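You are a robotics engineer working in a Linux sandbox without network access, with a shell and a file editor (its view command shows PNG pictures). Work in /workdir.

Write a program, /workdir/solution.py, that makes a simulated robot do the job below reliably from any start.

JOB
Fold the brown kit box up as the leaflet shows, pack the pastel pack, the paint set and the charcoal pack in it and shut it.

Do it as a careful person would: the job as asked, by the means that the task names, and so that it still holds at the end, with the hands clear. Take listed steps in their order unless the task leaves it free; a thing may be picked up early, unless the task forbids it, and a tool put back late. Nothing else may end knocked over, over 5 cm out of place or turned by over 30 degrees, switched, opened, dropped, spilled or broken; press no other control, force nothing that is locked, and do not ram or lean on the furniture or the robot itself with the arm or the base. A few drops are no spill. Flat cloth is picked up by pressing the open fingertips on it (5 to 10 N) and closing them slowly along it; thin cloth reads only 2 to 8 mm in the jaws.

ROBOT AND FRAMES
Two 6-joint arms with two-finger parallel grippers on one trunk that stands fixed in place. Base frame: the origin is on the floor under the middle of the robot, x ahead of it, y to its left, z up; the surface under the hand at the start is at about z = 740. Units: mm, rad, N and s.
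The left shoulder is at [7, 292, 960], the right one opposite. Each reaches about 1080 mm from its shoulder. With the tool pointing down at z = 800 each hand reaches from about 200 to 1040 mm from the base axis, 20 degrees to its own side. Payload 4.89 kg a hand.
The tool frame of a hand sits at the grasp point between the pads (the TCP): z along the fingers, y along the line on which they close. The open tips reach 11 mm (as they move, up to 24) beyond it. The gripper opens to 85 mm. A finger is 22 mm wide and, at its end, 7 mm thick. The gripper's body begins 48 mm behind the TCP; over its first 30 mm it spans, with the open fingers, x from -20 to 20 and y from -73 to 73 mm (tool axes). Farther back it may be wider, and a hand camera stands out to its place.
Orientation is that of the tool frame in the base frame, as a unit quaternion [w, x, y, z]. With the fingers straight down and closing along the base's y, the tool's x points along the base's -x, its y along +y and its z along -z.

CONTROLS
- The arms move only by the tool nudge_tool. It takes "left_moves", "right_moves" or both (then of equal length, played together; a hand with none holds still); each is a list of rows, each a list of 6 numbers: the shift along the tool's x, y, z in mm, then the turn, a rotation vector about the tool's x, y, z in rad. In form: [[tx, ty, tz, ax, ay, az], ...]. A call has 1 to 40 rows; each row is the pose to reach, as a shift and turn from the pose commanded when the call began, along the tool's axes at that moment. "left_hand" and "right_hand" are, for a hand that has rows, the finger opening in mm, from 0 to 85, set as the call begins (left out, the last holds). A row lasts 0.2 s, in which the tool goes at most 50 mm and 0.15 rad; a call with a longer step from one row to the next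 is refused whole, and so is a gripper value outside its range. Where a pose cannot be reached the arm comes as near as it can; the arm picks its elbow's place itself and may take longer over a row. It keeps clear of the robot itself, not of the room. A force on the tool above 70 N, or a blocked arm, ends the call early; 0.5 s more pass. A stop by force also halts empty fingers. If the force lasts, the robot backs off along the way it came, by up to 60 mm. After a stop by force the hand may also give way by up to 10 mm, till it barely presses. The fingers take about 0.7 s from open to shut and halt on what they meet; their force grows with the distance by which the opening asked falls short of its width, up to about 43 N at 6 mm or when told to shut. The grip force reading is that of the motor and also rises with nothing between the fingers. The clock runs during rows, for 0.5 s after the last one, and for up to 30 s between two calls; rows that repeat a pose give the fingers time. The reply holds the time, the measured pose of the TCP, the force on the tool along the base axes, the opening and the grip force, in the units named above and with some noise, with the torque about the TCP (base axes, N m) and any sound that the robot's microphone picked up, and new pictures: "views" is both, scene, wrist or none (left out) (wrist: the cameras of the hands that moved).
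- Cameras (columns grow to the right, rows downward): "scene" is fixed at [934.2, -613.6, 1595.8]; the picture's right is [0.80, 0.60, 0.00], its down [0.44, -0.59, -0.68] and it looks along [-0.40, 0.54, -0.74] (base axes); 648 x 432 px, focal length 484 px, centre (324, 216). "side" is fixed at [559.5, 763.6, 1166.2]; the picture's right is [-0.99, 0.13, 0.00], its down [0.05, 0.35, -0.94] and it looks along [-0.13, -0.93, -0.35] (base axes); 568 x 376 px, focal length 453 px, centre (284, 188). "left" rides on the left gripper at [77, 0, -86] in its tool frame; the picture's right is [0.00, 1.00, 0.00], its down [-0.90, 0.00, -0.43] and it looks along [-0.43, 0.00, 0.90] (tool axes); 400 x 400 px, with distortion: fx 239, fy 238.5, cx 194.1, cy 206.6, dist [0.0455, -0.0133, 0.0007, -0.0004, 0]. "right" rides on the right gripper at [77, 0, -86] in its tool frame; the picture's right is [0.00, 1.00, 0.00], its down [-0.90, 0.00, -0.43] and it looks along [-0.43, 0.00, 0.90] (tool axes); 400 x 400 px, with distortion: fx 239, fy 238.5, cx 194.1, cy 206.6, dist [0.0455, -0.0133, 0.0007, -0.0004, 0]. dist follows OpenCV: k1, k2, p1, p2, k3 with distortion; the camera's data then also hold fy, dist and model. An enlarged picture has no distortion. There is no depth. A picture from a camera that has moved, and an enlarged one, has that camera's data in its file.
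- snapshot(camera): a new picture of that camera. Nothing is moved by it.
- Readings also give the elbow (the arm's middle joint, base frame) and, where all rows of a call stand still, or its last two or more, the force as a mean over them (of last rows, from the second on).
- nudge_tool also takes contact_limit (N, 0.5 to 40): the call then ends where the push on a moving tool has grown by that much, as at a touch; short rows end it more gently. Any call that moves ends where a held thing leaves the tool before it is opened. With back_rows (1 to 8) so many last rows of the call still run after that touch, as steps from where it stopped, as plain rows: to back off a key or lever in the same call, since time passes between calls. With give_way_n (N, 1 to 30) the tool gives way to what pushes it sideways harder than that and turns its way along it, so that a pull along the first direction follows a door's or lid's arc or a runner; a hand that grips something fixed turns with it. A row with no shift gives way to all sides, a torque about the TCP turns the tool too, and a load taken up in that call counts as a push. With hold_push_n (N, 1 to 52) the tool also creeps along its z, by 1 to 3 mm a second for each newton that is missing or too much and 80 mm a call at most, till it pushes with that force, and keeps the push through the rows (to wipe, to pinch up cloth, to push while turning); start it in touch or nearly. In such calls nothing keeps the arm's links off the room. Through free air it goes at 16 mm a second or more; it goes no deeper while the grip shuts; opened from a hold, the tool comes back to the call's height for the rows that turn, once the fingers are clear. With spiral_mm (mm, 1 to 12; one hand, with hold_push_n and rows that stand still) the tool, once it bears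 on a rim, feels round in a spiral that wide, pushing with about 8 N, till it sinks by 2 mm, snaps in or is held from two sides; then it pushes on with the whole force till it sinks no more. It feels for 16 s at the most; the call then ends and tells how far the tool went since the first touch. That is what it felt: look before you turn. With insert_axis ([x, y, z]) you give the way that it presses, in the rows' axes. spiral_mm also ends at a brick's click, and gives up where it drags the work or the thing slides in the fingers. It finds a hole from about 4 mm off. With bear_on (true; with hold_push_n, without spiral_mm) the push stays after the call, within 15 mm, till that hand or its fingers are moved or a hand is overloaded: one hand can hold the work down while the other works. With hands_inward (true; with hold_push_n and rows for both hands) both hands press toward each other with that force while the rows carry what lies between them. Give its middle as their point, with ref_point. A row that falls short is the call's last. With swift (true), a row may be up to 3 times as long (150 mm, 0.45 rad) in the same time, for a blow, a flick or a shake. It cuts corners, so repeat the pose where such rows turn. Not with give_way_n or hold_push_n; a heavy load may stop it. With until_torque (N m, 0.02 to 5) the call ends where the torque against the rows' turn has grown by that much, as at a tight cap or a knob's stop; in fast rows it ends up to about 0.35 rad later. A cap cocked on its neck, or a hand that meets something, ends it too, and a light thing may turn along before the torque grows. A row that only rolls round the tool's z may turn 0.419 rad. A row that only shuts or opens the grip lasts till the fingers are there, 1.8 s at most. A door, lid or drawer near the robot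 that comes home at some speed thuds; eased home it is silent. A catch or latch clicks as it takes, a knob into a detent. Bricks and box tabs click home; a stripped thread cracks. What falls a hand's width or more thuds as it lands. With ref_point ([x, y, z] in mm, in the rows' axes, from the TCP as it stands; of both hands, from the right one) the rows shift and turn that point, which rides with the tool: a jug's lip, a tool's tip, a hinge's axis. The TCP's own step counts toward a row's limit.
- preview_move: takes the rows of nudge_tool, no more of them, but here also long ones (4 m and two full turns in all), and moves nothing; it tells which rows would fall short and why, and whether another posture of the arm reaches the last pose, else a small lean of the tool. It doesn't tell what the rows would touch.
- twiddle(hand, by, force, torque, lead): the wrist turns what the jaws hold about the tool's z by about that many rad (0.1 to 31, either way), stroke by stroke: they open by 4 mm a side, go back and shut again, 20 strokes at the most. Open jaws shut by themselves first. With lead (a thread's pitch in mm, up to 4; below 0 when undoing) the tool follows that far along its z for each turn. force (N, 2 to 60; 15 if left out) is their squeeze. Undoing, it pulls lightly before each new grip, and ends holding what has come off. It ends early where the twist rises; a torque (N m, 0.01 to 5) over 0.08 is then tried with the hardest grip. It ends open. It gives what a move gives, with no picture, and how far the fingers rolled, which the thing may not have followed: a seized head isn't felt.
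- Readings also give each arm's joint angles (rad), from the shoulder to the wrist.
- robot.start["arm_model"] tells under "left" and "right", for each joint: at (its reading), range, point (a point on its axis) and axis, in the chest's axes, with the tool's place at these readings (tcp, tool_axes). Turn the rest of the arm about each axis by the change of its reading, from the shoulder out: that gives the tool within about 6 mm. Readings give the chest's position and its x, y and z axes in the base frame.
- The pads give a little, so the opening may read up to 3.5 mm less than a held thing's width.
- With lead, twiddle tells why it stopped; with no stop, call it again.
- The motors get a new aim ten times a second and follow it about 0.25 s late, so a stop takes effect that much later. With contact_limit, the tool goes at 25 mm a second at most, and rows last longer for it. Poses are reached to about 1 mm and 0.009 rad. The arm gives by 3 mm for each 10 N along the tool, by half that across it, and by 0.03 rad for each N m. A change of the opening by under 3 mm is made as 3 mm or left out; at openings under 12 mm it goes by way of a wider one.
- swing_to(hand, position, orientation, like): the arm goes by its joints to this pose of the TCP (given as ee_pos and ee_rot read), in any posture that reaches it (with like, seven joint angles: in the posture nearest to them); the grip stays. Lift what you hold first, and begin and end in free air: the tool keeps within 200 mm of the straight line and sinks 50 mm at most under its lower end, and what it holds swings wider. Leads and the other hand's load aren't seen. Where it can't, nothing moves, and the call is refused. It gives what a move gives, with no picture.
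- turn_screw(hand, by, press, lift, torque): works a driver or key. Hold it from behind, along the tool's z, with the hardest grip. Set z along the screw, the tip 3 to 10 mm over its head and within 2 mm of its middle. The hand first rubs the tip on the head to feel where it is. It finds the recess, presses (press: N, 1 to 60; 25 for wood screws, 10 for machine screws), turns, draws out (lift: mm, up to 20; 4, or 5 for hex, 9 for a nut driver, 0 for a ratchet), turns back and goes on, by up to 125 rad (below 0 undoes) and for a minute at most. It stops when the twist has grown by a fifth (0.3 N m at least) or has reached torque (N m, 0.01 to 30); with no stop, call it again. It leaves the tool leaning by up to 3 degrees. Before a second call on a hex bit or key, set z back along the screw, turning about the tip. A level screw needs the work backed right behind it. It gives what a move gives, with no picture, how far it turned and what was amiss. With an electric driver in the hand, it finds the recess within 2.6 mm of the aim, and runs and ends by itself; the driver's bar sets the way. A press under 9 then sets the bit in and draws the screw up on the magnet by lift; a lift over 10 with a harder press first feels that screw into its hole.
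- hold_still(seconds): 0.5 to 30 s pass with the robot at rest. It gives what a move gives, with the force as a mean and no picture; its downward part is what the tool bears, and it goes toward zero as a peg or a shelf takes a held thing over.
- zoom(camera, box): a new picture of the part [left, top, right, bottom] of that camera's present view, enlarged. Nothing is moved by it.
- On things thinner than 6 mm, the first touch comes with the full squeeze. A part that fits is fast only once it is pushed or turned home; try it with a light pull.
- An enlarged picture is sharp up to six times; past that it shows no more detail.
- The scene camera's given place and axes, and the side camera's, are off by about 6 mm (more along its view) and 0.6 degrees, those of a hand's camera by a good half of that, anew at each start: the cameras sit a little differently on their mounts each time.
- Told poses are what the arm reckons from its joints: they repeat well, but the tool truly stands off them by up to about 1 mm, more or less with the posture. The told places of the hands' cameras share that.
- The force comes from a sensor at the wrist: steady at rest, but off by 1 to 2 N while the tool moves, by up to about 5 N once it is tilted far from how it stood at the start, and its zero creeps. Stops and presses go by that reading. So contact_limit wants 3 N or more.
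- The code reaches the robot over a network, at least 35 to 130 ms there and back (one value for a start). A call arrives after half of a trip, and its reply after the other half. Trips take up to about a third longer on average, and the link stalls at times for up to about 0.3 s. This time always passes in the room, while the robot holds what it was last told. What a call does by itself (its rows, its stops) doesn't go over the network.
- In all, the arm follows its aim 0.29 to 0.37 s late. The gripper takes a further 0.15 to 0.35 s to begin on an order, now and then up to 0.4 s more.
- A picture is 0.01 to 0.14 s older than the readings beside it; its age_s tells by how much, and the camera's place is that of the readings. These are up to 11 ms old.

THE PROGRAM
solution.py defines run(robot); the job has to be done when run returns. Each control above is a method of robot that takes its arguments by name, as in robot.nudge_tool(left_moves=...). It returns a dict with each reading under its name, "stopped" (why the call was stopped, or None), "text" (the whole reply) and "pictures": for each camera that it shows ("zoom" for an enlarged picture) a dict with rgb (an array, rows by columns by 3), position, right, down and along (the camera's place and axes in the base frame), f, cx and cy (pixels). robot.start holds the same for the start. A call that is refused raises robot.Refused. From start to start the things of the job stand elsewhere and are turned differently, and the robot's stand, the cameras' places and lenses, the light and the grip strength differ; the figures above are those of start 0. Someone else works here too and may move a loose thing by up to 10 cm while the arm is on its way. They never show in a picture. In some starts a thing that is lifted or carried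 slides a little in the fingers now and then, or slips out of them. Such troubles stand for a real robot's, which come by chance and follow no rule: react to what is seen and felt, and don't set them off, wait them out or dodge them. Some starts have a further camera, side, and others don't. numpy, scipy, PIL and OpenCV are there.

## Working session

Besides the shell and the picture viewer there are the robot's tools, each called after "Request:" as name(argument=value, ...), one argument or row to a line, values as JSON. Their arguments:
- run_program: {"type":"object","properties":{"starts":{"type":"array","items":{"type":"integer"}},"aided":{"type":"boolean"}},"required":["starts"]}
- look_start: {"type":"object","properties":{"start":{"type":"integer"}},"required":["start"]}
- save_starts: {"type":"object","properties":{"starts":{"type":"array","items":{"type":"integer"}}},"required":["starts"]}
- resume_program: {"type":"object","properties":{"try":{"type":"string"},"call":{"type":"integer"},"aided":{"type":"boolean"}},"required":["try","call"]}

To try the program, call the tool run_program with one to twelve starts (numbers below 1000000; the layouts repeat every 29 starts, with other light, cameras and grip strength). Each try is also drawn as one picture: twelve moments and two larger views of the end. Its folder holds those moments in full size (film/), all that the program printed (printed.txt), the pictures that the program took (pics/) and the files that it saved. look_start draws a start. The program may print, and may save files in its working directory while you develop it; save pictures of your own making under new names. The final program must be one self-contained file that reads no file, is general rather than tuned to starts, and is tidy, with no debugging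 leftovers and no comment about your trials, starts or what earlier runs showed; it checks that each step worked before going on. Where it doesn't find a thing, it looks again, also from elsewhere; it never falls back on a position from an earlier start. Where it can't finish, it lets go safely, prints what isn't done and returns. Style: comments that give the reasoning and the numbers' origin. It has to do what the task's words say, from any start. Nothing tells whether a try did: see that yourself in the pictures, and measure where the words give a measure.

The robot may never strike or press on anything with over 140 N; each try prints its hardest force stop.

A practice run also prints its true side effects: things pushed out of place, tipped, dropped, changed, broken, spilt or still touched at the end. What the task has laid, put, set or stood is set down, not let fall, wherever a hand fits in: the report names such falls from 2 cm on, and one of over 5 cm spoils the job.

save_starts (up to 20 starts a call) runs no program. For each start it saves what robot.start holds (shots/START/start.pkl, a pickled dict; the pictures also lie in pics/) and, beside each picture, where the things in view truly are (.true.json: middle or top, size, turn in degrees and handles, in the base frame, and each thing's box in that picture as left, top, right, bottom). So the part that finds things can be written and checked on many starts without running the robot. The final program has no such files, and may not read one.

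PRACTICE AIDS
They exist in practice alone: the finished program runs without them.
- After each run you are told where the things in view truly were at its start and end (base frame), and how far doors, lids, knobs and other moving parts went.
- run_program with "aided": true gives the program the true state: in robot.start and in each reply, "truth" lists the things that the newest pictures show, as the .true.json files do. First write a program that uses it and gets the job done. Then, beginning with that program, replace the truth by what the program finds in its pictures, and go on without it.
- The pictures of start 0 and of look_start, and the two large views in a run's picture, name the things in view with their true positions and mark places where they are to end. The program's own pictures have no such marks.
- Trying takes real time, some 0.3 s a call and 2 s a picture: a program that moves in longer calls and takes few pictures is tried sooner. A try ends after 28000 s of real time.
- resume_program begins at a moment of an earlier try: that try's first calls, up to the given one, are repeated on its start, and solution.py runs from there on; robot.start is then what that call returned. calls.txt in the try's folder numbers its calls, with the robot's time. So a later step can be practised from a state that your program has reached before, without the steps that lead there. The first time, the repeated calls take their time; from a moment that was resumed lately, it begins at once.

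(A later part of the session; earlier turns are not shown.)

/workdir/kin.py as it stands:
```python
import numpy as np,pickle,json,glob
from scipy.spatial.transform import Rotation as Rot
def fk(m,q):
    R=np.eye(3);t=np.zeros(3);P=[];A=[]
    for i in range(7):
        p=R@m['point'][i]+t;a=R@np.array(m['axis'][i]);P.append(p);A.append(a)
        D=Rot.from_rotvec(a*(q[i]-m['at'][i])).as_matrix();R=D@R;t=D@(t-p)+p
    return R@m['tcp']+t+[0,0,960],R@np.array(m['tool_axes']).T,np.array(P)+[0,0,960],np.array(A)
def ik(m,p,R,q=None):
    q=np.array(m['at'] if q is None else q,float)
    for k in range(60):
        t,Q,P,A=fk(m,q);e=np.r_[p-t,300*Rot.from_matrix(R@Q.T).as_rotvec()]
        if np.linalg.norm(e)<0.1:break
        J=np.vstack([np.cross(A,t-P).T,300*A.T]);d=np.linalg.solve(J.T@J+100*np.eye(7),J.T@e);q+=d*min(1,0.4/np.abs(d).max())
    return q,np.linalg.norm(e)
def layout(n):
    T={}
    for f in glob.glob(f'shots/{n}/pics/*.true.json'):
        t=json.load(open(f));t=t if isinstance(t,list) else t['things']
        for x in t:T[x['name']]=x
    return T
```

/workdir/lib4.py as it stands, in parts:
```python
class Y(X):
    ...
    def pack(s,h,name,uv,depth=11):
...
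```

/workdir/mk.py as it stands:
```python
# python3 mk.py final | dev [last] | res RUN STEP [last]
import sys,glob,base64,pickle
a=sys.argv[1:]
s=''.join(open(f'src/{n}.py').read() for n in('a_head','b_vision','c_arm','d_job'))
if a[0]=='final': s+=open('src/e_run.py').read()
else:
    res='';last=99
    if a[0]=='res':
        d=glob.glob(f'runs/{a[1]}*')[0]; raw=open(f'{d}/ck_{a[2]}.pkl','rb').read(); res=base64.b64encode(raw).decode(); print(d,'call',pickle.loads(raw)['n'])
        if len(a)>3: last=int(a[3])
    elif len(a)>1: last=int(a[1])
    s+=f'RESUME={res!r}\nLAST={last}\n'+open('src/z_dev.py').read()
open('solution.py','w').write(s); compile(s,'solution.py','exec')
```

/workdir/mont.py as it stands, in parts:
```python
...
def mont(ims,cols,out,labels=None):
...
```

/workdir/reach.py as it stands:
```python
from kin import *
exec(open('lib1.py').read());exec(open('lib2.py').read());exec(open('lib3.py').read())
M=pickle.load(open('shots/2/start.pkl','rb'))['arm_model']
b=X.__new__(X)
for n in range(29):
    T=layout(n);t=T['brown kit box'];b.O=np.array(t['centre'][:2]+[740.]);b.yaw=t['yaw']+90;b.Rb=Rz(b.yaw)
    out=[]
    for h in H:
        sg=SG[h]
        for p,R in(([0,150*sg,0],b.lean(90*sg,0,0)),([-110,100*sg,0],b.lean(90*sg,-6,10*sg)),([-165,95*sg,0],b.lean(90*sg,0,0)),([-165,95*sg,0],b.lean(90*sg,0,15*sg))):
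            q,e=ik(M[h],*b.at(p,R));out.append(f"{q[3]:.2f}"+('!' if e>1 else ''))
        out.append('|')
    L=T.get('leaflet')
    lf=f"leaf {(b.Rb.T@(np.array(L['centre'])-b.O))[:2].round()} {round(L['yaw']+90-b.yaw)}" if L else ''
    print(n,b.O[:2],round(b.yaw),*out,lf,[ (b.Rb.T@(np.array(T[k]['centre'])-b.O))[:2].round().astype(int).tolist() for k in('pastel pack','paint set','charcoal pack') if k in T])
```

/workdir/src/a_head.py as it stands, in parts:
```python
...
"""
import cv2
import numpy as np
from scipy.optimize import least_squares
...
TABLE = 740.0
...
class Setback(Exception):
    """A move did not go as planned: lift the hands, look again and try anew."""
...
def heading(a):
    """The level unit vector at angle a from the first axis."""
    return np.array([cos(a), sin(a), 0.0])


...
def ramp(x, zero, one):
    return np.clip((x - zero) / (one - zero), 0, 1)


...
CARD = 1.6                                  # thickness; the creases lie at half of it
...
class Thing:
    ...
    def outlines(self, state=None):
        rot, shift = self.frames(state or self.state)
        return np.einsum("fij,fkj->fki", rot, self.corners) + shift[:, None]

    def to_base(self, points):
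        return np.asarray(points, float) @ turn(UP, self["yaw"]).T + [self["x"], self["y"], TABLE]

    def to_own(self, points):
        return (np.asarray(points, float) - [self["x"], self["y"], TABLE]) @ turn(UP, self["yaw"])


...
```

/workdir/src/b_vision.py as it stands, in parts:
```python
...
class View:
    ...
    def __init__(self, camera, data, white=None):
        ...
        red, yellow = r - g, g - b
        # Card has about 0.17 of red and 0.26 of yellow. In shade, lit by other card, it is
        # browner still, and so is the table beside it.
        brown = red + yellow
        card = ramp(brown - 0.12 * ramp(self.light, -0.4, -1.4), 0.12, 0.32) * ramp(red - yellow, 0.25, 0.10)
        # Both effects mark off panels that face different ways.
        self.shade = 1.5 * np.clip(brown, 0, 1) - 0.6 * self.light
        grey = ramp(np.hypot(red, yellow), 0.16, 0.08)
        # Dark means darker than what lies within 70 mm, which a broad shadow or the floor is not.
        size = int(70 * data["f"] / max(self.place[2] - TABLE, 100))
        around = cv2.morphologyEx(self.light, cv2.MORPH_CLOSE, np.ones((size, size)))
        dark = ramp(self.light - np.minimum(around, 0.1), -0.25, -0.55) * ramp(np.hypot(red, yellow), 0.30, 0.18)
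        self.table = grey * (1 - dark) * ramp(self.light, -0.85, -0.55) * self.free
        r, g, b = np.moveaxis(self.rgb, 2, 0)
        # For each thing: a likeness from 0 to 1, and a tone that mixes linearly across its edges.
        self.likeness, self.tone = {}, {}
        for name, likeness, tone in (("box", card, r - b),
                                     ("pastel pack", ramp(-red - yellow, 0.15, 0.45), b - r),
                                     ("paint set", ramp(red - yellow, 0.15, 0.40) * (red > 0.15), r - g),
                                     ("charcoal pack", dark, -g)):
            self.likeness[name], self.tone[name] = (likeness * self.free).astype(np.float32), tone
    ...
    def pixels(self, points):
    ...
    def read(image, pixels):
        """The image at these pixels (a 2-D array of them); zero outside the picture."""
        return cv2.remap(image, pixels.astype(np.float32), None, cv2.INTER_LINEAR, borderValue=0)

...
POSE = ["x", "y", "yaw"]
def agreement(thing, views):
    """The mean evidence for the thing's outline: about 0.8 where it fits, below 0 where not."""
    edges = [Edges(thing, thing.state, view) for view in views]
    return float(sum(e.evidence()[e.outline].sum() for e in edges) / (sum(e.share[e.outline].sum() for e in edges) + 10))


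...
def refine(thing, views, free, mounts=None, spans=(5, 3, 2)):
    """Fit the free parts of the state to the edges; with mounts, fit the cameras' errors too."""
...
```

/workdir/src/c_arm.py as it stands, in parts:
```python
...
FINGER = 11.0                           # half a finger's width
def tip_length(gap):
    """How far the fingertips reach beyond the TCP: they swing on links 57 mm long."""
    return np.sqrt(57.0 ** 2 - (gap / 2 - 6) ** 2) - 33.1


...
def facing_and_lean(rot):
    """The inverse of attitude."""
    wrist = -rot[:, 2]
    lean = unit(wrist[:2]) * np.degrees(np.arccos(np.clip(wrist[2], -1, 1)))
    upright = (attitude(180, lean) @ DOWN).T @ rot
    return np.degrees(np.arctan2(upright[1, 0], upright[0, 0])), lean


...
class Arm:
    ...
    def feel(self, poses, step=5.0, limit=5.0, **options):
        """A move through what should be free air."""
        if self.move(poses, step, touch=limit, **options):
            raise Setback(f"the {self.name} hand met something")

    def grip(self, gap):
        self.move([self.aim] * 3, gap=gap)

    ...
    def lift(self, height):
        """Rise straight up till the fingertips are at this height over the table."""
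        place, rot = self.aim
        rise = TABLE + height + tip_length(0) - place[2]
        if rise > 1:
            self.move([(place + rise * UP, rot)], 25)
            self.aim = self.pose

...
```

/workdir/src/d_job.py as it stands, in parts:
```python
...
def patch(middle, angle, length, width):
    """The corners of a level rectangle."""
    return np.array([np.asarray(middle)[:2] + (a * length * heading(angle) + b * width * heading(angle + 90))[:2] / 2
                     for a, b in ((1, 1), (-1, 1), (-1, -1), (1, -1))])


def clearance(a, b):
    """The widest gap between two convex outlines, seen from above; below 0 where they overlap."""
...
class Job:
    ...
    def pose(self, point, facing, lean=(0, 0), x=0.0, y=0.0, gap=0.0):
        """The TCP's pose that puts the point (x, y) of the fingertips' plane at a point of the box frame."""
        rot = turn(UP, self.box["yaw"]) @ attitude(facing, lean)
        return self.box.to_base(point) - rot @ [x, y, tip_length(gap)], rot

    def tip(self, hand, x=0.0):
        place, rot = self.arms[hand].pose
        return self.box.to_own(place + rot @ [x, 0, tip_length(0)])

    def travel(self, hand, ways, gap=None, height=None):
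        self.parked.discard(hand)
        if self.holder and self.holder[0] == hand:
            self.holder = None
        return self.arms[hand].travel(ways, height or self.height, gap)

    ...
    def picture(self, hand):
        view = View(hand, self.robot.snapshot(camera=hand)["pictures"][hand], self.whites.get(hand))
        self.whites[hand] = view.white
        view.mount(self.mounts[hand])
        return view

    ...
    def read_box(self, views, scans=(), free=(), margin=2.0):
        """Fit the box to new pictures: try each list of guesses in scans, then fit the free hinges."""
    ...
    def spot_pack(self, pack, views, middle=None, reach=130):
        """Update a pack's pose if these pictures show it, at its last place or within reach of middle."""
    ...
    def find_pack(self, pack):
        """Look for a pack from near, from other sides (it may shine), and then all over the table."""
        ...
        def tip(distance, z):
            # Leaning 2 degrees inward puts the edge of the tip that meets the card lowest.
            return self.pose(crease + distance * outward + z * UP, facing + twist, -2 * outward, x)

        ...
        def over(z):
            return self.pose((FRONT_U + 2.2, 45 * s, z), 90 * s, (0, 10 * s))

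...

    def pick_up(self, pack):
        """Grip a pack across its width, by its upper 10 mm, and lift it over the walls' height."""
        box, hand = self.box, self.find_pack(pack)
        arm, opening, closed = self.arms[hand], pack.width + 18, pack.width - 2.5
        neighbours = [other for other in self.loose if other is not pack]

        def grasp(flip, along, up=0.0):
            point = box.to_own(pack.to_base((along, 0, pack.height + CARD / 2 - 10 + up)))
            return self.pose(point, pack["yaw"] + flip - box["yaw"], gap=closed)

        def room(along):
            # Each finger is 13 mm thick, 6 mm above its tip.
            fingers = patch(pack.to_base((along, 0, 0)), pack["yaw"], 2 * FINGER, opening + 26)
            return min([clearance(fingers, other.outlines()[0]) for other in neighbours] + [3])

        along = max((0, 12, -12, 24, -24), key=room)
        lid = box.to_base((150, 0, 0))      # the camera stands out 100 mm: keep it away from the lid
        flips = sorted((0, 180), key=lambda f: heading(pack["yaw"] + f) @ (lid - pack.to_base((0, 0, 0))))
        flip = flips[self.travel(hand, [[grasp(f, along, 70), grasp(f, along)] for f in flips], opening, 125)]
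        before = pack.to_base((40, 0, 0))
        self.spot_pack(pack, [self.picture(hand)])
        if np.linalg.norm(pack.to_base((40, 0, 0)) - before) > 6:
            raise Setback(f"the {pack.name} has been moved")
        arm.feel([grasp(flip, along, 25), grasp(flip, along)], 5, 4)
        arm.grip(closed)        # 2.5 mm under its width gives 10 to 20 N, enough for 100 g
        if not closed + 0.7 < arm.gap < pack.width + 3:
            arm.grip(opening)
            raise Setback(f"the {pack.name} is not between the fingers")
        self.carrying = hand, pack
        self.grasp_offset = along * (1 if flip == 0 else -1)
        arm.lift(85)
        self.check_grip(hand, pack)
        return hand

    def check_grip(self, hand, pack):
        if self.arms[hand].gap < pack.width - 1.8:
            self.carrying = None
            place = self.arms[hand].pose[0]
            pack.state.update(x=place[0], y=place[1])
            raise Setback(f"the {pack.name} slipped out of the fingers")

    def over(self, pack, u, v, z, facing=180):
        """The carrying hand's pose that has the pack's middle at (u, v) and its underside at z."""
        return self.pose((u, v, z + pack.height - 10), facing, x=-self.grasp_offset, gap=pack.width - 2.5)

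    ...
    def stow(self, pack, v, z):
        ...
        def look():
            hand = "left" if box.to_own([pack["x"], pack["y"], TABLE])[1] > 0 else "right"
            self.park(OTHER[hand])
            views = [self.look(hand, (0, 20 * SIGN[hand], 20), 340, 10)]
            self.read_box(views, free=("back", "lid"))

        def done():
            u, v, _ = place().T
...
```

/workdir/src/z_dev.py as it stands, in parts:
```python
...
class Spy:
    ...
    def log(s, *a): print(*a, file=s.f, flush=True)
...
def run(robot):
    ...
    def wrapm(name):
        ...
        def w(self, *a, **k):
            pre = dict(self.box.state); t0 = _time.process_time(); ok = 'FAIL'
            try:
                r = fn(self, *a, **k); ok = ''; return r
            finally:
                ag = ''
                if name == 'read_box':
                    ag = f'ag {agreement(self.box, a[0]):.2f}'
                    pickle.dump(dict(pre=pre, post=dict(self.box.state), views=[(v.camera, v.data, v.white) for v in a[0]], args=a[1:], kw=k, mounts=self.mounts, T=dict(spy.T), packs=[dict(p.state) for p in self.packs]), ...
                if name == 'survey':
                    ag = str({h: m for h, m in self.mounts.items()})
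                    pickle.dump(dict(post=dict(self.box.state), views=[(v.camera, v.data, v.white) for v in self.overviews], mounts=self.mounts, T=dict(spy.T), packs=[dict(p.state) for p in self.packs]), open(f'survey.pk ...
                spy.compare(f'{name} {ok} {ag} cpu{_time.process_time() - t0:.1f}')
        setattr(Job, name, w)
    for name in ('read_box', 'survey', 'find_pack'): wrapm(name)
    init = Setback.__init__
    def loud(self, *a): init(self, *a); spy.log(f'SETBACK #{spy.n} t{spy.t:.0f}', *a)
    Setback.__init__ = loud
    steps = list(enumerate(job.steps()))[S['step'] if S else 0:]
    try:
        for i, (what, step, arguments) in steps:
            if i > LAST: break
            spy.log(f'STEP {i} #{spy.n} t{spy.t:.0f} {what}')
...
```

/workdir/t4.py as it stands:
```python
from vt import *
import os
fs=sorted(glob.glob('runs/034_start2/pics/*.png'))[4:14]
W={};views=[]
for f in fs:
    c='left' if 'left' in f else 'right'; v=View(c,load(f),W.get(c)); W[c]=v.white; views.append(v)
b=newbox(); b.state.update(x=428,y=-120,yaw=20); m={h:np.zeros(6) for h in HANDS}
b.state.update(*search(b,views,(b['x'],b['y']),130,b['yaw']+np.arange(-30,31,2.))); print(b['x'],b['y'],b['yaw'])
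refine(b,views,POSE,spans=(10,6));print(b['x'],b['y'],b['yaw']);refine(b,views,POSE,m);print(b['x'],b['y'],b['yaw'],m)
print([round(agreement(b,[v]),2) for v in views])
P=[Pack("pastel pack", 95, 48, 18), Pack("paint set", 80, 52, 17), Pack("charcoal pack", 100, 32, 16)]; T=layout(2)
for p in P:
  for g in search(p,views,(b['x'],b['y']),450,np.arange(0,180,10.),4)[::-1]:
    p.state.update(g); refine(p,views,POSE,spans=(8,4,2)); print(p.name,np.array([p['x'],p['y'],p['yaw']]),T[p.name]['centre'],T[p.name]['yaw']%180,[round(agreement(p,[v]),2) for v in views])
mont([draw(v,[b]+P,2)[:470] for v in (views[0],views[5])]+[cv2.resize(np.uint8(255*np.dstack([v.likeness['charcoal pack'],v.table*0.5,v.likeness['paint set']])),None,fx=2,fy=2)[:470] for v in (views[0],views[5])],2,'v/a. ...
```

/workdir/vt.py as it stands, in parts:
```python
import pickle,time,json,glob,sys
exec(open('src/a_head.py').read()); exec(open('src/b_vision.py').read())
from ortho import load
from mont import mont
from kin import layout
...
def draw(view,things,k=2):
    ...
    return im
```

View /workdir/v/a.png

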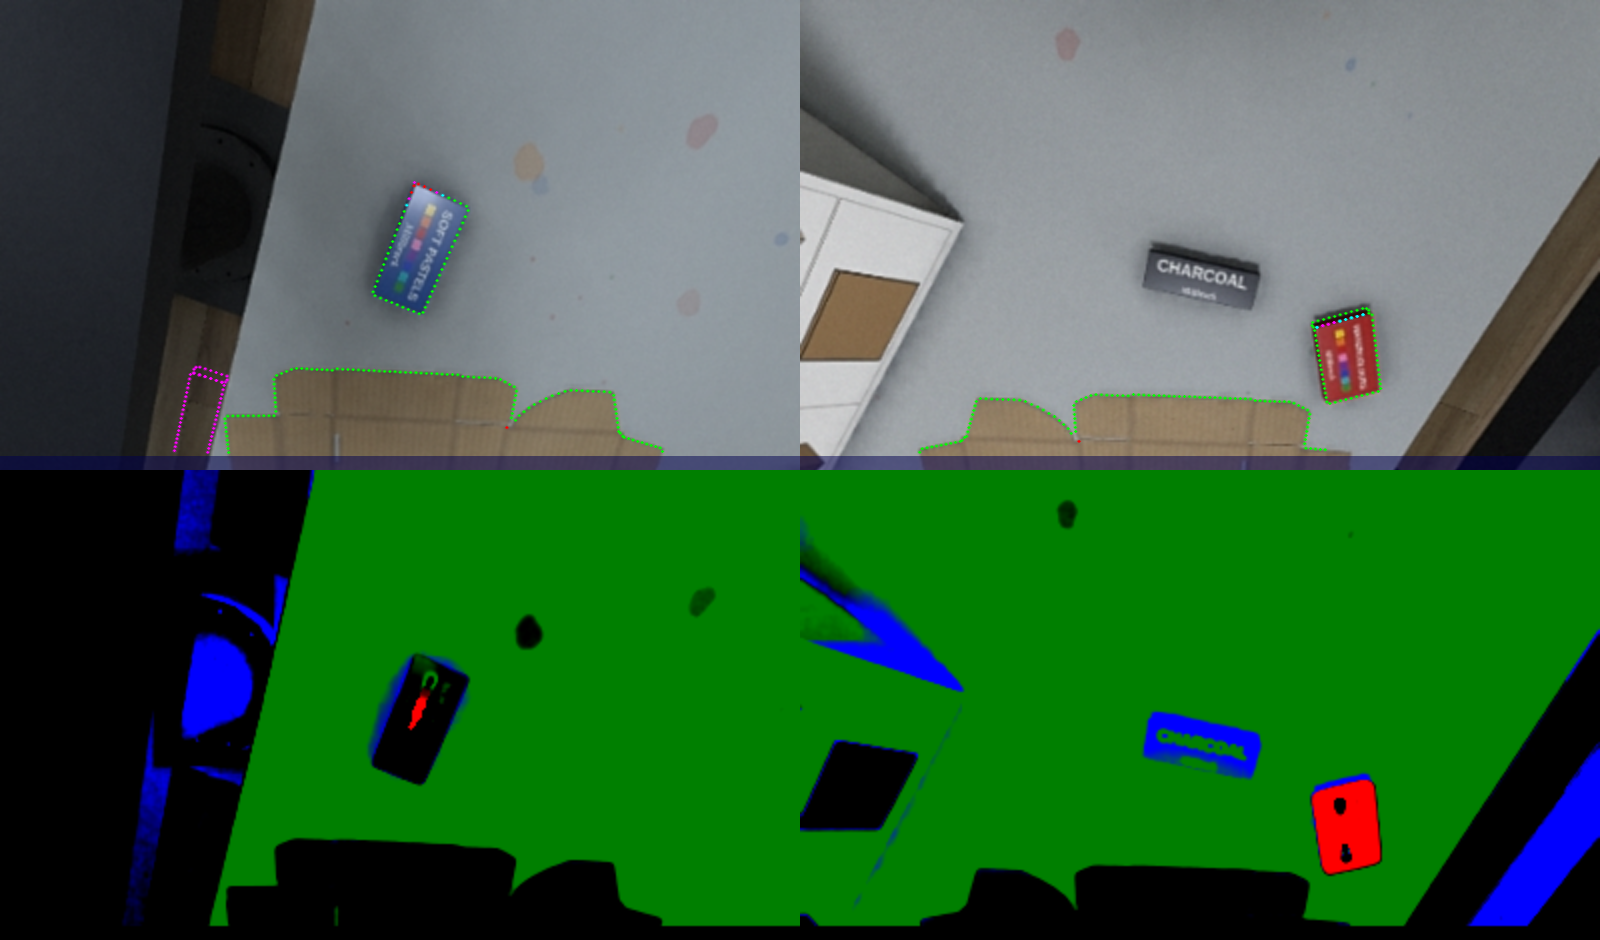

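```bash
cd /workdir; python3 - <<'E'
s=open('src/b_vision.py').read()
s=s.replace('''        # Dark means darker than what lies within 70 mm, which a broad shadow or the floor is not.
''','''        # Dark means darker than a light ground within 70 mm, which a broad shadow or the floor is not.
''')
s=s.replace('''        dark = ramp(self.light - np.minimum(around, 0.1), -0.25, -0.55) * ramp(np.hypot(red, yellow), 0.30, 0.18)
''','''        dark = (ramp(self.light - np.minimum(around, 0.1), -0.25, -0.55) * ramp(around, -0.8, -0.5)
                * ramp(np.hypot(red, yellow), 0.30, 0.18))
''')
open('src/b_vision.py','w').write(s)
E
sed -i '$d' t4.py; cat >> t4.py <<'E'
p=P[2]; v=views[5]
def crop(v,p,k=8):
    c=v.pixels(p.to_base([0,0,16])).astype(int); im=draw(v,[p],k); return im[max(c[1]-30,0)*k:(c[1]+30)*k,(c[0]-45)*k:(c[0]+45)*k]
a=crop(v,p); p.state.update(x=499,y=-355,yaw=8); c=crop(v,p); refine(p,views,POSE,spans=(8,4,2)); print(p.state,agreement(p,[v]))
mont([a,c],2,'v/a.png')
c=v.pixels(p.to_base([20,0,16])).astype(int); print((100*v.light[c[1]-22:c[1]+18,c[0]]).round())
E
python3 t4.py | tail -7
```

```text
charcoal pack [ 212.2 -109.1   90.3] [499.0, -355.0, 748.0] 8.0 [-0.0, 0.0, 0.0, 0.0, 0.09, 0.0, 0.19, 0.11, 0.0, 0.0]
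charcoal pack [ 224.7 -191.    89.1] [499.0, -355.0, 748.0] 8.0 [0.0, 0.0, -0.33, 0.0, -0.23, 0.0, -0.28, -0.35, 0.0, 0.0]
charcoal pack [ 227.3 -148.6  107.6] [499.0, -355.0, 748.0] 8.0 [-0.07, -0.23, -0.33, 0.0, 0.03, 0.0, -0.15, -0.24, 0.0, -0.23]
charcoal pack [ 499.9 -364.4    8. ] [499.0, -355.0, 748.0] 8.0 [0.0, 0.0, 0.0, 0.0, 0.0, 0.55, 0.0, 0.0, 0.0, 0.0]
{'x': 499.85477613680087, 'y': -364.3773879575999, 'yaw': 8.099751286489958, 'end 1': -90.0, 'side 1': -90.0, 'end -1': -90.0, 'side -1': -90.0} 0.5529624609569255
[  -3.   -4.   -5.   -5.   -6.   -8.  -10.  -11.  -14.  -17.  -22.  -33.  -58.  -89. -109. -123. -145. -139.  -95.  -66.  -44.  -28.  -23.  -19.  -12.   -9.
  -25.  -44.  -47.  -44.  -41.  -38.  -32.  -24.  -21.  -26.  -30.  -18.  -10.   -9.]
```

View /workdir/v/a.png

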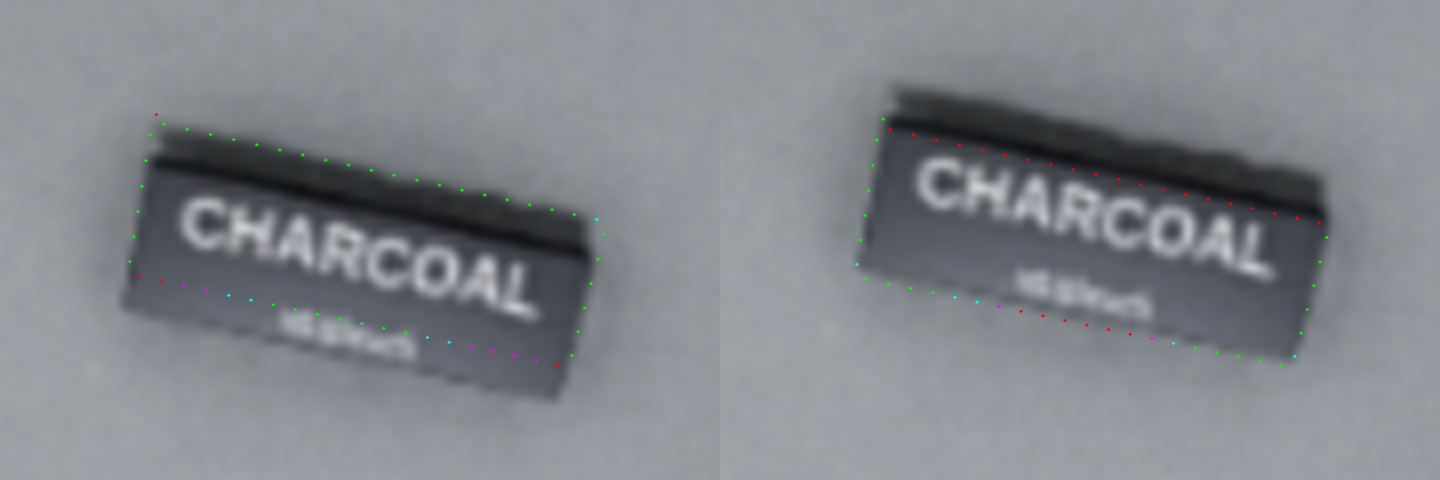

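```bash
cd /workdir; python3 - <<'E'
s=open('src/b_vision.py').read()
s=s.replace('''within 70 mm, which a broad shadow or the floor is not.
        size = int(70 * data["f"] / max(self.place[2] - TABLE, 100))
''','''close by, which a broad shadow or the floor is not.
        size = int(60 * data["f"] / max(self.place[2] - TABLE - 90, 100))
''')
open('src/b_vision.py','w').write(s)
s=open('src/d_job.py').read()
i=s.index("    def pick_up(");j=s.index("    def over(self, pack")
s=s[:i]+'''    def pick_up(self, pack):
        """Grip a pack across its width, by its upper 10 mm, and lift it over the walls' height."""
        box, hand = self.box, self.find_pack(pack)
        arm, closed = self.arms[hand], pack.width - 2.5
        neighbours = [other for other in self.loose if other is not pack]

        def grasp(flip, along, up=0.0):
            point = box.to_own(pack.to_base((along, 0, pack.height + CARD / 2 - 10 + up)))
            return self.pose(point, pack["yaw"] + flip - box["yaw"], gap=closed)

        def room(choice):
            # Each finger is 13 mm thick, 6 mm above its tip.
            fingers = patch(pack.to_base((choice[1], 0, 0)), pack["yaw"], 2 * FINGER, choice[0] + 26)
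            return min([clearance(fingers, other.outlines()[0]) for other in neighbours] + [3])

        # A hard shadow beside a dark pack can shift its fit by 9 mm, so the jaws open wide if they can.
        opening, along = max(((pack.width + slack, along) for slack in (28, 18, 10) for along in (0, 12, -12, 24, -24)), key=room)
        lid = box.to_base((150, 0, 0))      # the camera stands out 100 mm: keep it away from the lid
        flips = sorted((0, 180), key=lambda f: heading(pack["yaw"] + f) @ (lid - pack.to_base((0, 0, 0))))
        flip = flips[self.travel(hand, [[grasp(f, along, 70), grasp(f, along)] for f in flips], opening, 125)]
        before = pack.to_base((40, 0, 0))
        self.spot_pack(pack, [self.picture(hand)])
        if np.linalg.norm(pack.to_base((40, 0, 0)) - before) > 12:
            raise Setback(f"the {pack.name} has been moved")
        arm.feel([grasp(flip, along, 25), grasp(flip, along)], 5, 4)
        arm.grip(closed)        # 2.5 mm under its width gives 10 to 20 N, enough for 100 g
        if not closed + 0.7 < arm.gap < pack.width + 3:
            arm.grip(opening)
            raise Setback(f"the {pack.name} is not between the fingers")
        self.carrying = hand, pack
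        self.grasp_offset = along * (1 if flip == 0 else -1)
        arm.lift(85)
        return hand

    def check_grip(self, hand, pack):
        """Make sure that the pack is still held, and see from its near end whether it has slid."""
        arm = self.arms[hand]
        place, rot = arm.pose
        middle = place + rot @ [-self.grasp_offset, 0, tip_length(arm.gap) - 10]
        pack.state.update(x=middle[0], y=middle[1], yaw=facing_and_lean(rot)[0])
        if arm.gap < pack.width - 1.8:
            self.carrying = None
            raise Setback(f"the {pack.name} slipped out of the fingers")
        held, views = copy.deepcopy(pack), [self.picture(hand)]
        held.level = middle[2] - TABLE
        refine(held, views, POSE, spans=(24, 8, 3))
        if agreement(held, views) > 0.35:
            self.grasp_offset = float((place - held.to_base((0, 0, 0))) @ rot[:, 0])

'''+s[j:]
s=s.replace('''            self.read_box(views, free=("back", "lid"))

        def done():''','''            self.read_box(views, free=("back", "lid"))

        def done():''')
open('src/d_job.py','w').write(s)
s=open('src/a_head.py').read().replace('import cv2\n','import copy\n\nimport cv2\n')
open('src/a_head.py','w').write(s)
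s=open('src/z_dev.py').read()
s=s.replace("for name in ('read_box', 'survey', 'find_pack'): wrapm(name)","for name in ('read_box', 'survey', 'find_pack', 'check_grip'): wrapm(name)")
s=s.replace("                if name == 'survey':","                if name == 'check_grip': ag = f'offset {self.grasp_offset:.1f}'\n                if name == 'survey':")
open('src/z_dev.py','w').write(s)
E
python3 t4.py | grep charc; python3 mk.py dev
cat > lg.sh <<'E'
# condensed log of a run
grep -v '^  #' runs/$1*/log.txt | cut -c1-${2:-230}
E
```

```text
charcoal pack [ 225.5 -184.    87.9] [499.0, -355.0, 748.0] 8.0 [0.0, 0.0, -0.33, 0.0, -0.21, 0.0, -0.28, -0.31, 0.0, 0.0]
charcoal pack [ 212.2 -126.3   90.3] [499.0, -355.0, 748.0] 8.0 [-0.0, 0.0, 0.0, 0.0, 0.12, 0.0, 0.19, 0.34, 0.0, 0.0]
charcoal pack [ 499.9 -364.4    8. ] [499.0, -355.0, 748.0] 8.0 [0.0, 0.0, 0.0, 0.0, 0.0, 0.55, 0.0, 0.0, 0.0, 0.0]
charcoal pack [212.2 -90.   89.7] [499.0, -355.0, 748.0] 8.0 [-0.0, 0.0, 0.0, 0.0, 0.26, 0.0, 0.34, 0.04, 0.0, 0.0]
```

Request:
run_program(
  starts=[2],
  aided=true,
)

```text
start 2: the program ran to its end; ended at 637 s after 329 calls; force stops 0; side effects: none; picture: runs/035_start2/film.png
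truly, at the start (base frame, mm): brown kit box middle [425.0, -108.0, 741.0], turned -73.0 degrees; pastel pack middle [359.0, 138.0, 749.0], turned -92.0 degrees; brown kit box inside top [426.0, -108.0, 742.0], turned -73.0 degrees; paint set middle [342.0, -332.0, 748.0], turned 124.0 degrees; charcoal pack middle [499.0, -355.0, 748.0], turned -172.0 degrees; brown kit box left lid wing middle [568.0, 44.0, 741.0], turned to 0.0 degrees (shut 90.0, open 0.0); brown kit box lid middle [595.0, -55.0, 741.0], turned to -0.0 degrees (shut 90.0, open 0.0); brown kit box left back ear middle [478.0, 26.0, 741.0], turned to 0.0 degrees (shut 90.0, open 0.0); brown kit box back wall middle [512.0, -81.0, 741.0], turned to -0.0 degrees (shut 90.0, open 0.0); brown kit box lid flap middle [675.0, -30.0, 741.0], turned to -0.0 degrees (shut 90.0, open 0.0); brown kit box left side middle [391.0, 0.0, 741.0], turned to -0.0 degrees (shut 90.0, open 0.0); brown kit box right lid wing middle [629.0, -152.0, 741.0], turned to 0.0 degrees (shut 90.0, open 0.0); brown kit box right back ear middle [545.0, -188.0, 741.0], turned to 0.0 degrees (shut 90.0, open 0.0); brown kit box right side middle [458.0, -216.0, 741.0], turned to -0.0 degrees (shut 90.0, open 0.0); leaflet middle [860.0, -158.0, 873.0], turned -108.0 degrees; brown kit box left front ear middle [304.0, -28.0, 741.0], turned to -0.0 degrees (shut 90.0, open 0.0)
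truly, at the end (base frame, mm): brown kit box middle [432.0, -110.0, 741.0], turned -74.0 degrees; pastel pack middle [359.0, 138.0, 749.0], turned -92.0 degrees; brown kit box inside top [433.0, -110.0, 742.0], turned -74.0 degrees; paint set middle [342.0, -332.0, 748.0], turned 124.0 degrees; charcoal pack middle [499.0, -355.0, 748.0], turned -172.0 degrees; brown kit box left side middle [408.0, -25.0, 767.0], turned to 85.0 degrees (shut 90.0, open 0.0); brown kit box right side middle [456.0, -195.0, 767.0], turned to 84.6 degrees (shut 90.0, open 0.0); brown kit box left back ear middle [477.0, -35.0, 770.0], turned to 85.4 degrees (shut 90.0, open 0.0); brown kit box right front ear middle [386.0, -185.0, 770.0], turned to 85.6 degrees (shut 90.0, open 0.0); brown kit box left lid wing middle [579.0, 38.0, 741.0], turned to 0.0 degrees (shut 90.0, open 0.0); brown kit box left front ear middle [353.0, -71.0, 770.0], turned to 84.7 degrees (shut 90.0, open 0.0); brown kit box inner wall middle [344.0, -135.0, 793.0], turned to 92.3 degrees (shut 90.0, open 0.0); brown kit box right back ear middle [510.0, -151.0, 770.0], turned to 86.3 degrees (shut 90.0, open 0.0); brown kit box front wall middle [349.0, -134.0, 756.0], turned to 35.5 degrees (shut 90.0, open 0.0); brown kit box back wall middle [520.0, -85.0, 741.0], turned to -0.0 degrees (shut 90.0, open 0.0); brown kit box lid middle [604.0, -61.0, 741.0], turned to 0.0 degrees (shut 90.0, open 0.0)
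truly, parts that move: brown kit box left lid wing turns from 90 (shut) to 0 (open) degrees: 0 at the start, 0 to 0 on the way, 0 at the end; brown kit box lid turns from 90 (shut) to 0 (open) degrees: -0 at the start, -0 to -0 on the way, 0 at the end; brown kit box left back ear turns from 90 (shut) to 0 (open) degrees: 0 at the start, -11.1 to 145.4 on the way, 85.4 at the end; brown kit box back wall turns from 90 (shut) to 0 (open) degrees: -0 at the start, -0 to -0 on the way, -0 at the end; brown kit box lid flap turns from 90 (shut) to 0 (open) degrees: -0 at the start, -0 to -0 on the way, -0 at the end; brown kit box left side turns from 90 (shut) to 0 (open) degrees: -0 at the start, -0 to 143.2 on the way, 85 at the end; brown kit box right lid wing turns from 90 (shut) to 0 (open) degrees: 0 at the start, 0 to 0 on the way, 0 at the end; brown kit box right back ear turns from 90 (shut) to 0 (open) degrees: 0 at the start, -8.7 to 146.9 on the way, 86.3 at the end
locking the front wall: the right arm cannot get there
locking the front wall: the right arm cannot get there
locking the front wall: the right arm cannot get there
locking the front wall: the right arm cannot get there
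FAILED locking the front wall Unfinished('locking the front wall')
```

```bash
cd /workdir; sh lg.sh 035 330
```

```text
STEP 0 #0 t0 finding the blank and the packs
LOOK #42 t53 survey  {'left': array([-2.1, -1.5, -0.1,  0.2,  0. , -0.1]), 'right': array([ 2.4, -2.8, -1.2,  0.2,  0.2, -0.2])} cpu4.1 box(424,-109,17) dpos [-0.6 -1.2] dyaw 0.3 paste d[ 0.2 -0.7] -0 paint d[ 0.3 -2.5] 1 charc d[-0.9 -1.1] -0
STEP 1 #42 t53 raising the left side
LOOK #49 t68 read_box  ag 0.91 cpu0.4 box(425,-109,17) dpos [ 0.  -1.5] dyaw 0.3 paint d[ 0.3 -2.5] 1
LOOK #64 t112 read_box  ag 0.91 cpu0.4 box(427,-111,17) dpos [ 0.6 -1.6] dyaw 0.3 lside=85/85 paint d[ 0.3 -2.5] 1
STEP 2 #64 t112 raising the right side
LOOK #74 t129 read_box  ag 0.92 cpu0.4 box(425,-110,17) dpos [-0.7 -1.4] dyaw 0.3 lside=85/85 paint d[-0.2 -3. ] 0
LOOK #89 t173 read_box  ag 0.91 cpu0.4 box(426,-110,17) dpos [-1.  -1.3] dyaw 0.2 lside=85/85 rside=-1/0 paint d[ 0.  -2.9] 1
LOOK #106 t220 read_box  ag 0.89 cpu0.4 box(427,-110,17) dpos [-0.2 -1.4] dyaw 0.2 lside=85/85 rside=84/85 paint d[-0.3 -2.8] 0
STEP 3 #106 t220 turning in the right ears
LOOK #109 t222 read_box  ag 0.88 cpu0.4 box(427,-110,17) dpos [-0.5 -1.2] dyaw 0.1 lside=85/85 rside=84/85 rfear=-1/-1 paint d[-0.7 -2.9] 1
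LOOK #119 t249 read_box  ag 0.90 cpu0.4 box(427,-111,17) dpos [ 0.1 -1.7] dyaw 0.1 lside=85/85 rside=81/82 rfear=86/86 paint d[-0.2 -2.9] -0
LOOK #122 t252 read_box  ag 0.90 cpu0.4 box(427,-111,17) dpos [-0.  -1.6] dyaw 0.1 lside=85/85 rside=81/82 rfear=86/86 paint d[-0.2 -2.8] 0
LOOK #132 t278 read_box  ag 0.90 cpu0.4 box(427,-111,17) dpos [-0.2 -0.7] dyaw 0.1 lside=85/85 rside=81/82 rfear=86/86 rbear=87/86 paint d[-0.2 -2.8] 1
STEP 4 #137 t292 turning in the left ears
LOOK #148 t309 read_box  ag 0.92 cpu0.4 box(427,-110,17) dpos [-0.4 -1.4] dyaw 0.1 lside=85/85 rside=85/85 rfear=86/86 rbear=87/86 paint d[-0.2 -2.8] 1
LOOK #158 t335 read_box  ag 0.92 cpu0.4 box(427,-110,17) dpos [ 0.4 -1.3] dyaw -0.0 lside=82/83 lfear=84/85 rside=85/85 rfear=86/86 rbear=87/86 paint d[-0.2 -2.8] 1
LOOK #161 t338 read_box  ag 0.92 cpu0.4 box(427,-110,17) dpos [ 0.5 -1.1] dyaw -0.0 lside=82/83 lfear=84/85 rside=85/85 rfear=86/86 rbear=87/86 paint d[-0.2 -2.8] 1
LOOK #171 t364 read_box  ag 0.92 cpu0.4 box(428,-110,17) dpos [-0.3 -1.2] dyaw -0.1 lside=83/83 lfear=84/85 lbear=86/86 rside=85/85 rfear=86/86 rbear=87/86 paint d[-0.2 -2.8] 1
STEP 5 #176 t377 locking the front wall
LOOK #187 t395 read_box  ag 0.79 cpu1.3 box(427,-111,17) dpos [-0.9 -1.9] dyaw -0.1 lside=86/86 lfear=84/85 lbear=86/86 rside=85/85 rfear=86/86 rbear=87/86 paint d[-0.2 -2.8] 1
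LOOK #208 t442 read_box  ag 0.69 cpu1.2 box(429,-111,17) dpos [-0.8 -1.3] dyaw -0.2 top=20/10 inne=87/92 lside=86/86 lfear=84/85 lbear=86/86 rside=85/85 rfear=86/86 rbear=87/86 paint d[-0.2 -2.8] 1
LOOK #227 t485 read_box  ag 0.72 cpu1.2 box(430,-111,17) dpos [-1.2 -1.2] dyaw -0.3 fron=36/35 top=9/10 inne=92/92 lside=86/85 lfear=84/85 lbear=86/86 rside=85/85 rfear=86/86 rbear=87/86 paint d[-0.2 -2.8] 1
#228 preview right travel:613<roll_in:991<act:965 right hand would fall short: row 3, 4 (row 3: the arm would meet the robot's body; short by 14.0 mm and 0.0 rad; another posture of the arm reaches the last pose)
#229 preview right travel:613<roll_in:991<act:965 right hand would fall short: row 5, 6, 7, 10, 11 (row 5: joint 6 at its end (1 is at the shoulder); short by 2.0 mm and 1.379 rad; another posture of the arm reaches the last pose)
SETBACK #229 t485 the right arm cannot get there
LOOK #244 t508 read_box  ag 0.97 cpu0.2 box(429,-110,16) dpos [ 0.1 -1.1] dyaw 0.5 fron=36/36 top=9/10 inne=92/92 lside=86/85 lfear=84/85 lbear=86/85 rside=85/85 rfear=86/86 rbear=87/86 paint d[-0.3 -2.7] -1
LOOK #251 t520 read_box  ag 0.73 cpu1.2 box(429,-111,16) dpos [-1.1 -1.8] dyaw 0.5 fron=34/36 top=20/10 inne=83/92 lside=86/85 lfear=84/85 lbear=86/85 rside=85/85 rfear=86/86 rbear=87/86 paint d[-0.3 -2.7] -1
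#252 preview right travel:613<roll_in:991<act:965 right hand would fall short: row 3, 4 (row 3: the arm would meet the robot's body; short by 17.0 mm and 0.0 rad; another posture of the arm reaches the last pose)
#253 preview right travel:613<roll_in:991<act:965 right hand would fall short: row 5, 6, 7, 10, 11 (row 5: joint 6 at its end (1 is at the shoulder); short by 2.0 mm and 1.379 rad; another posture of the arm reaches the last pose)
SETBACK #253 t520 the right arm cannot get there
LOOK #268 t543 read_box  ag 0.96 cpu0.2 box(430,-111,16) dpos [-0.4 -1.6] dyaw 0.3 fron=34/36 top=20/10 inne=83/92 lside=86/85 lfear=84/85 lbear=86/85 rside=85/85 rfear=86/86 rbear=87/86 paint d[-0.4 -3.1] -2
LOOK #275 t555 read_box  ag 0.73 cpu1.4 box(430,-111,16) dpos [-0.4 -1. ] dyaw 0.2 fron=34/36 top=20/10 inne=83/92 lside=86/85 lfear=84/85 lbear=86/85 rside=85/85 rfear=86/86 rbear=87/86 paint d[-0.4 -3.1] -2
#276 preview right travel:613<roll_in:991<act:965 right hand would fall short: row 3, 4 (row 3: the arm would meet the robot's body; short by 15.0 mm and 0.0 rad; another posture of the arm reaches the last pose)
#277 preview right travel:613<roll_in:991<act:965 right hand would fall short: row 2, 3, 4, 5, 10, 11 (row 2: joint 6 at its end (1 is at the shoulder); short by 2.0 mm and 0.052 rad; another posture of the arm reaches the last pose)
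SETBACK #277 t555 the right arm cannot get there
LOOK #292 t578 read_box  ag 0.97 cpu0.2 box(430,-111,16) dpos [-1.  -1.5] dyaw 0.2 fron=34/36 top=20/10 inne=83/92 lside=86/85 lfear=84/85 lbear=86/85 rside=85/85 rfear=86/86 rbear=87/86 paint d[-0.4 -3. ] -2
LOOK #299 t591 read_box  ag 0.73 cpu1.5 box(430,-111,16) dpos [-1.2 -1.2] dyaw 0.1 fron=33/36 top=30/10 inne=74/92 lside=86/85 lfear=84/85 lbear=86/85 rside=85/85 rfear=86/86 rbear=87/86 paint d[-0.4 -3. ] -2
#300 preview right travel:613<roll_in:991<act:965 right hand would fall short: row 3, 4 (row 3: the arm would meet the robot's body; short by 18.0 mm and 0.0 rad; another posture of the arm reaches the last pose)
#301 preview right travel:613<roll_in:991<act:965 right hand would fall short: row 2, 3, 4, 5, 10, 11 (row 2: joint 6 at its end (1 is at the shoulder); short by 2.0 mm and 0.052 rad; another posture of the arm reaches the last pose)
SETBACK #301 t591 the right arm cannot get there
LOOK #316 t614 read_box  ag 0.97 cpu0.3 box(431,-111,16) dpos [-0.4 -1.1] dyaw 0.1 fron=33/36 top=30/10 inne=74/92 lside=86/85 lfear=84/85 lbear=86/85 rside=85/85 rfear=86/86 rbear=87/86 paint d[-0.5 -3.2] -2
LOOK #323 t626 read_box  ag 0.74 cpu1.5 box(431,-112,16) dpos [-0.8 -1.6] dyaw -0.0 fron=34/36 top=20/10 inne=84/92 lside=86/85 lfear=84/85 lbear=86/85 rside=85/85 rfear=86/86 rbear=87/86 paint d[-0.5 -3.2] -2
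FAILED locking the front wall Traceback (most recent call last):
  File "solution.py", line 1433, in run
    step(*arguments)
    ~~~~^^^^^^^^^^^^
  File "solution.py", line 975, in close_front
    self.achieve("locking the front wall", look, lambda: box["front"] > 84 and rolled() > 160, act, hold)
    ~~~~~~~~~~~~^^^^^^^^^^^^^^^^^^^^^^^^^^^^^^^^^^^^^^^^^^^^^^^^^^^^^^^^^^^^^^^^^^^^^^^^^^^^^^^^^^^^^^^^^
  File "solution.py", line 755, in achieve
    raise Unfinished(what)
<run_path>.Unfinished: locking the front wall

LOOK #329 t636 end box(431,-112,16) dpos [-0.8 -1.6] dyaw -0.0 fron=34/36 top=20/10 inne=84/92 lside=86/85 lfear=84/85 lbear=86/85 rside=85/85 rfear=86/86 rbear=87/86 paint d[-0.5 -3.2] -2
```

```bash
cd /workdir; grep -n "def " lib3.py lib4.py | head -40; sed -n '/def roll2/,/^    def /p' lib*.py; python3 reach.py
```

```text
lib3.py:3:    def lean(s,cam,lu,lv):
lib3.py:5:    def Fb(s,h): return s.Rb.T@s.F(h)
lib3.py:6:    def engage(s,h,P,out,want=6,x=-11):
lib3.py:19:    def fold2(s,h,P,ddeg,L,peak,r=38,dwell=12,cam=None):
lib3.py:25:            def C(th):
lib3.py:36:    def ear2(s,h,e,peak=146,dwell=6,r=44,z=5):
lib3.py:38:        def C(phi,off=0):
lib3.py:50:    def square_side(s,h):
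lib3.py:53:    def front_up(s,h,dwell=10,peak=178):
lib3.py:59:        def C(th):
lib3.py:66:    def roll_in(s,h,v=50,rho=33):
lib3.py:68:        def G(u,z,g,lean):
lib4.py:2:    def shot(s,name,P=(-64,0,30),half=90,cams=('side','scene')):
lib4.py:14:    def roll2(s,h,v=45,uw=-66.5,shots=False):
lib4.py:16:        def G(u,z,g,lean):
lib4.py:34:    def pinch_front(s,h,v=-35,lean=25,z=24):
lib4.py:38:    def release(s,h,g=30,back=50):
lib4.py:40:    def raise_lid(s,h,v=35,dwell=15,maxlean=35):
lib4.py:42:        def C(be,la,g=0):
lib4.py:54:    def pack(s,h,name,uv,depth=11):
lib4.py:66:    def drag(s,h,uv,dv,top):
lib4.py:70:    def shut(s,h1,h2):
lib4.py:84:        def S(a,r,lean): return s.at(Hh+r*e(a),s.lean(180,-lean,l2),x=-11)
    def roll2(s,h,v=45,uw=-66.5,shots=False):
        sg=SG[h]
        def G(u,z,g,lean):
            R=s.lean(90*sg,-lean,5*sg*lean/25); y=g/2*np.sign((s.Rb.T@R)[0,1])
            return s.at([u,sg*v,z],R,y=-y,g=g)
        g=44
        s.travel(h,G(-122,40,g+30,25),g+30,z=900); s.ang('around')
        s.go(h,[G(-112,30,g+30,25),G(-100,35,g+30,25),G(-85,42,g+30,25),G(-72,46,g+30,25)],step=4,contact_limit=8); s.ang('upright')
        for gg in (64,54,44,36):
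            s.go(h,G(-69,46,gg,25),step=4); s.go(h,[s.cmd[h]]*2,gg); s.ang(f'g{gg}')
        if shots: s.shot('over')
        s.go(h,[G(uw,44,36,12)],astep=0.04,contact_limit=12); s.ang('lean12')
        s.go(h,[G(uw,42,36,0)],astep=0.04,contact_limit=12); s.ang('down')
        if shots: s.shot('down')
        for g,z in((30,34),(24,27),(18,23),(12,21),(6,20)):
            s.go(h,G(uw,z,g,0),step=3,contact_limit=15); s.ang('  moved'); s.go(h,[s.cmd[h]]*2,g); s.ang(f"g{g} {s.last[h+'_finger_gap']} {s.last[h+'_grip_force']} {s.last.get('sound','')}")
            if shots and g in(24,6): s.shot(f'g{g}')
        s.go(h,[s.cmd[h]]*2,0); s.ang(f"g0 {s.last[h+'_finger_gap']} {s.last[h+'_grip_force']} {s.last.get('sound','')}")
        s.go(h,[s.cmd[h]]*3,20); s.ang('open')
        s.up(h); s.ang('up')
    def pinch_front(s,h,v=-35,lean=25,z=24):
0 [464. -84.] -35 1.80 2.21 2.27 2.29 | 2.49 2.56 2.41 2.60 |  [[-181, 184], [94, -213], [212, -148]]
1 [376.  52.] 19 2.58 2.70 2.56 2.76 | 2.19 2.53 2.50 2.62 | leaf [424. -77.] -13 [[90, 307], [-140, -191], [7, -226]]
2 [ 425. -108.] 17 2.16 2.25 2.11 2.31 | 2.33 2.71 2.74 2.78 | leaf [ 401. -175.] -35 [[9, 255], [-145, -190], [-1, -258]]
3 [423.   3.] 31 2.43 2.45 2.29 2.48 | 2.08 2.47 2.52 2.54 | leaf [ 321. -312.] -22 [[96, 221], [-214, -274], [-100, -308]]
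4 [440.  -7.] 16 2.33 2.49 2.37 2.56 | 2.17 2.53 2.52 2.62 |  [[26, 241], [-168, -245], [-30, -238]]
5 [457. -26.] 0 2.18 2.46 2.39 2.55 | 2.26 2.56 2.50 2.65 | leaf [397.   2.] -5 [[-91, 216], [-63, -288], [52, -309]]
6 [417.  70.] -6 2.38 2.72 2.68 2.81 | 2.22 2.41 2.30 2.49 | leaf [434. -38.] 5 [[-38, 260], [-43, -301], [95, -248]]
7 [423. -63.] 8 2.23 2.41 2.30 2.48 | 2.34 2.69 2.66 2.78 |  [[18, 332], [-51, -214], [56, -254]]
8 [538. 137.] -20 2.02 2.42 2.50 2.48 | 1.88 2.01 1.87 2.07 |  [[-109, 175], [76, -388], [176, -262]]
9 [388.  44.] -10 2.39 2.72 2.68 2.81 | 2.34 2.50 2.37 2.56 | leaf [424. -68.] -7 [[-94, 198], [20, -274], [100, -346]]
10 [489.  53.] -17 2.10 2.48 2.51 2.56 | 2.14 2.30 2.18 2.37 | leaf [395. 119.] 27 [[-136, 146], [-4, -288], [145, -267]]
11 [522. -60.] 21 2.07 2.21 2.09 2.28 | 1.99 2.38 2.44 2.46 |  [[31, 187], [-134, -239], [-57, -332]]
12 [ 450. -153.] -34 1.70 2.12 2.15 2.20 | 2.62 2.74 2.60 2.80 |  [[-248, 215], [80, -238], [175, -188]]
13 [417.  43.] 13 2.45 2.65 2.54 2.73 | 2.16 2.49 2.45 2.58 | leaf [ 358. -149.] -18 [[-24, 181], [-181, -236], [-30, -320]]
14 [424. -23.] 16 2.33 2.47 2.35 2.54 | 2.23 2.59 2.59 2.68 | leaf [ 414. -115.] -24 [[34, 206], [-154, -282], [-37, -293]]
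15 [497. -56.] 38 2.17 2.15 1.99 2.18 | 1.92 2.31 2.42 2.36 |  [[128, 254], [-217, -119], [-161, -256]]
16 [419.   8.] 35 2.45 2.43 2.28 2.46 | 2.05 2.44 2.51 2.51 |  [[115, 288], [-202, -160], [-124, -262]]
17 [379. -51.] 15 2.36 2.46 2.33 2.52 | 2.38 2.74 2.72 2.83 | leaf [422. -51.] -18 [[59, 292], [-110, -284], [2, -293]]
18 [367. -23.] -6 2.34 2.62 2.54 2.71 | 2.49 2.70 2.59 2.78 | leaf [415. 137.] 4 [[-61, 298], [-44, -203], [80, -178]]
19 [450. -29.] 16 2.27 2.42 2.30 2.49 | 2.17 2.54 2.55 2.63 | leaf [392. -97.] -2 [[9, 242], [-152, -281], [-52, -324]]
20 [368.  31.] -27 2.29 2.67 2.70 2.75 | 2.45 2.44 2.29 2.47 | leaf [432. 118.] 35 [[-139, 189], [72, -279], [198, -219]]
21 [418. -42.] -15 2.14 2.48 2.45 2.57 | 2.46 2.64 2.52 2.71 | leaf [383.  59.] 10 [[-162, 260], [-14, -281], [128, -298]]
22 [389. -15.] -4 2.32 2.60 2.53 2.69 | 2.42 2.66 2.56 2.74 | leaf [420. -35.] -1 [[-77, 261], [-55, -290], [45, -240]]
23 [448. -79.] -33 1.87 2.27 2.32 2.35 | 2.52 2.58 2.44 2.63 | leaf [409. 188.] 32 [[-127, 221], [133, -225], [187, -152]]
24 [468. -13.] 30 2.31 2.36 2.21 2.40 | 2.00 2.40 2.46 2.46 | leaf [ 349. -180.] -27 [[63, 283], [-214, -204], [-119, -281]]
25 [532.  55.] 12 2.19 2.46 2.38 2.54 | 1.86 2.23 2.22 2.33 |  [[16, 206], [-112, -280], [-15, -354]]
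26 [463.   7.] -18 2.09 2.47 2.48 2.55 | 2.29 2.44 2.32 2.51 | leaf [420. 109.] 13 [[-88, 268], [42, -262], [178, -259]]
27 [474.  33.] 31 2.38 2.45 2.31 2.50 | 1.90 2.31 2.36 2.38 | leaf [ 322. -289.] -34 [[29, 204], [-194, -229], [-61, -260]]
28 [506. -55.] -33 1.76 2.18 2.25 2.26 | 2.35 2.43 2.29 2.49 |  [[-187, 118], [75, -264], [192, -282]]
```

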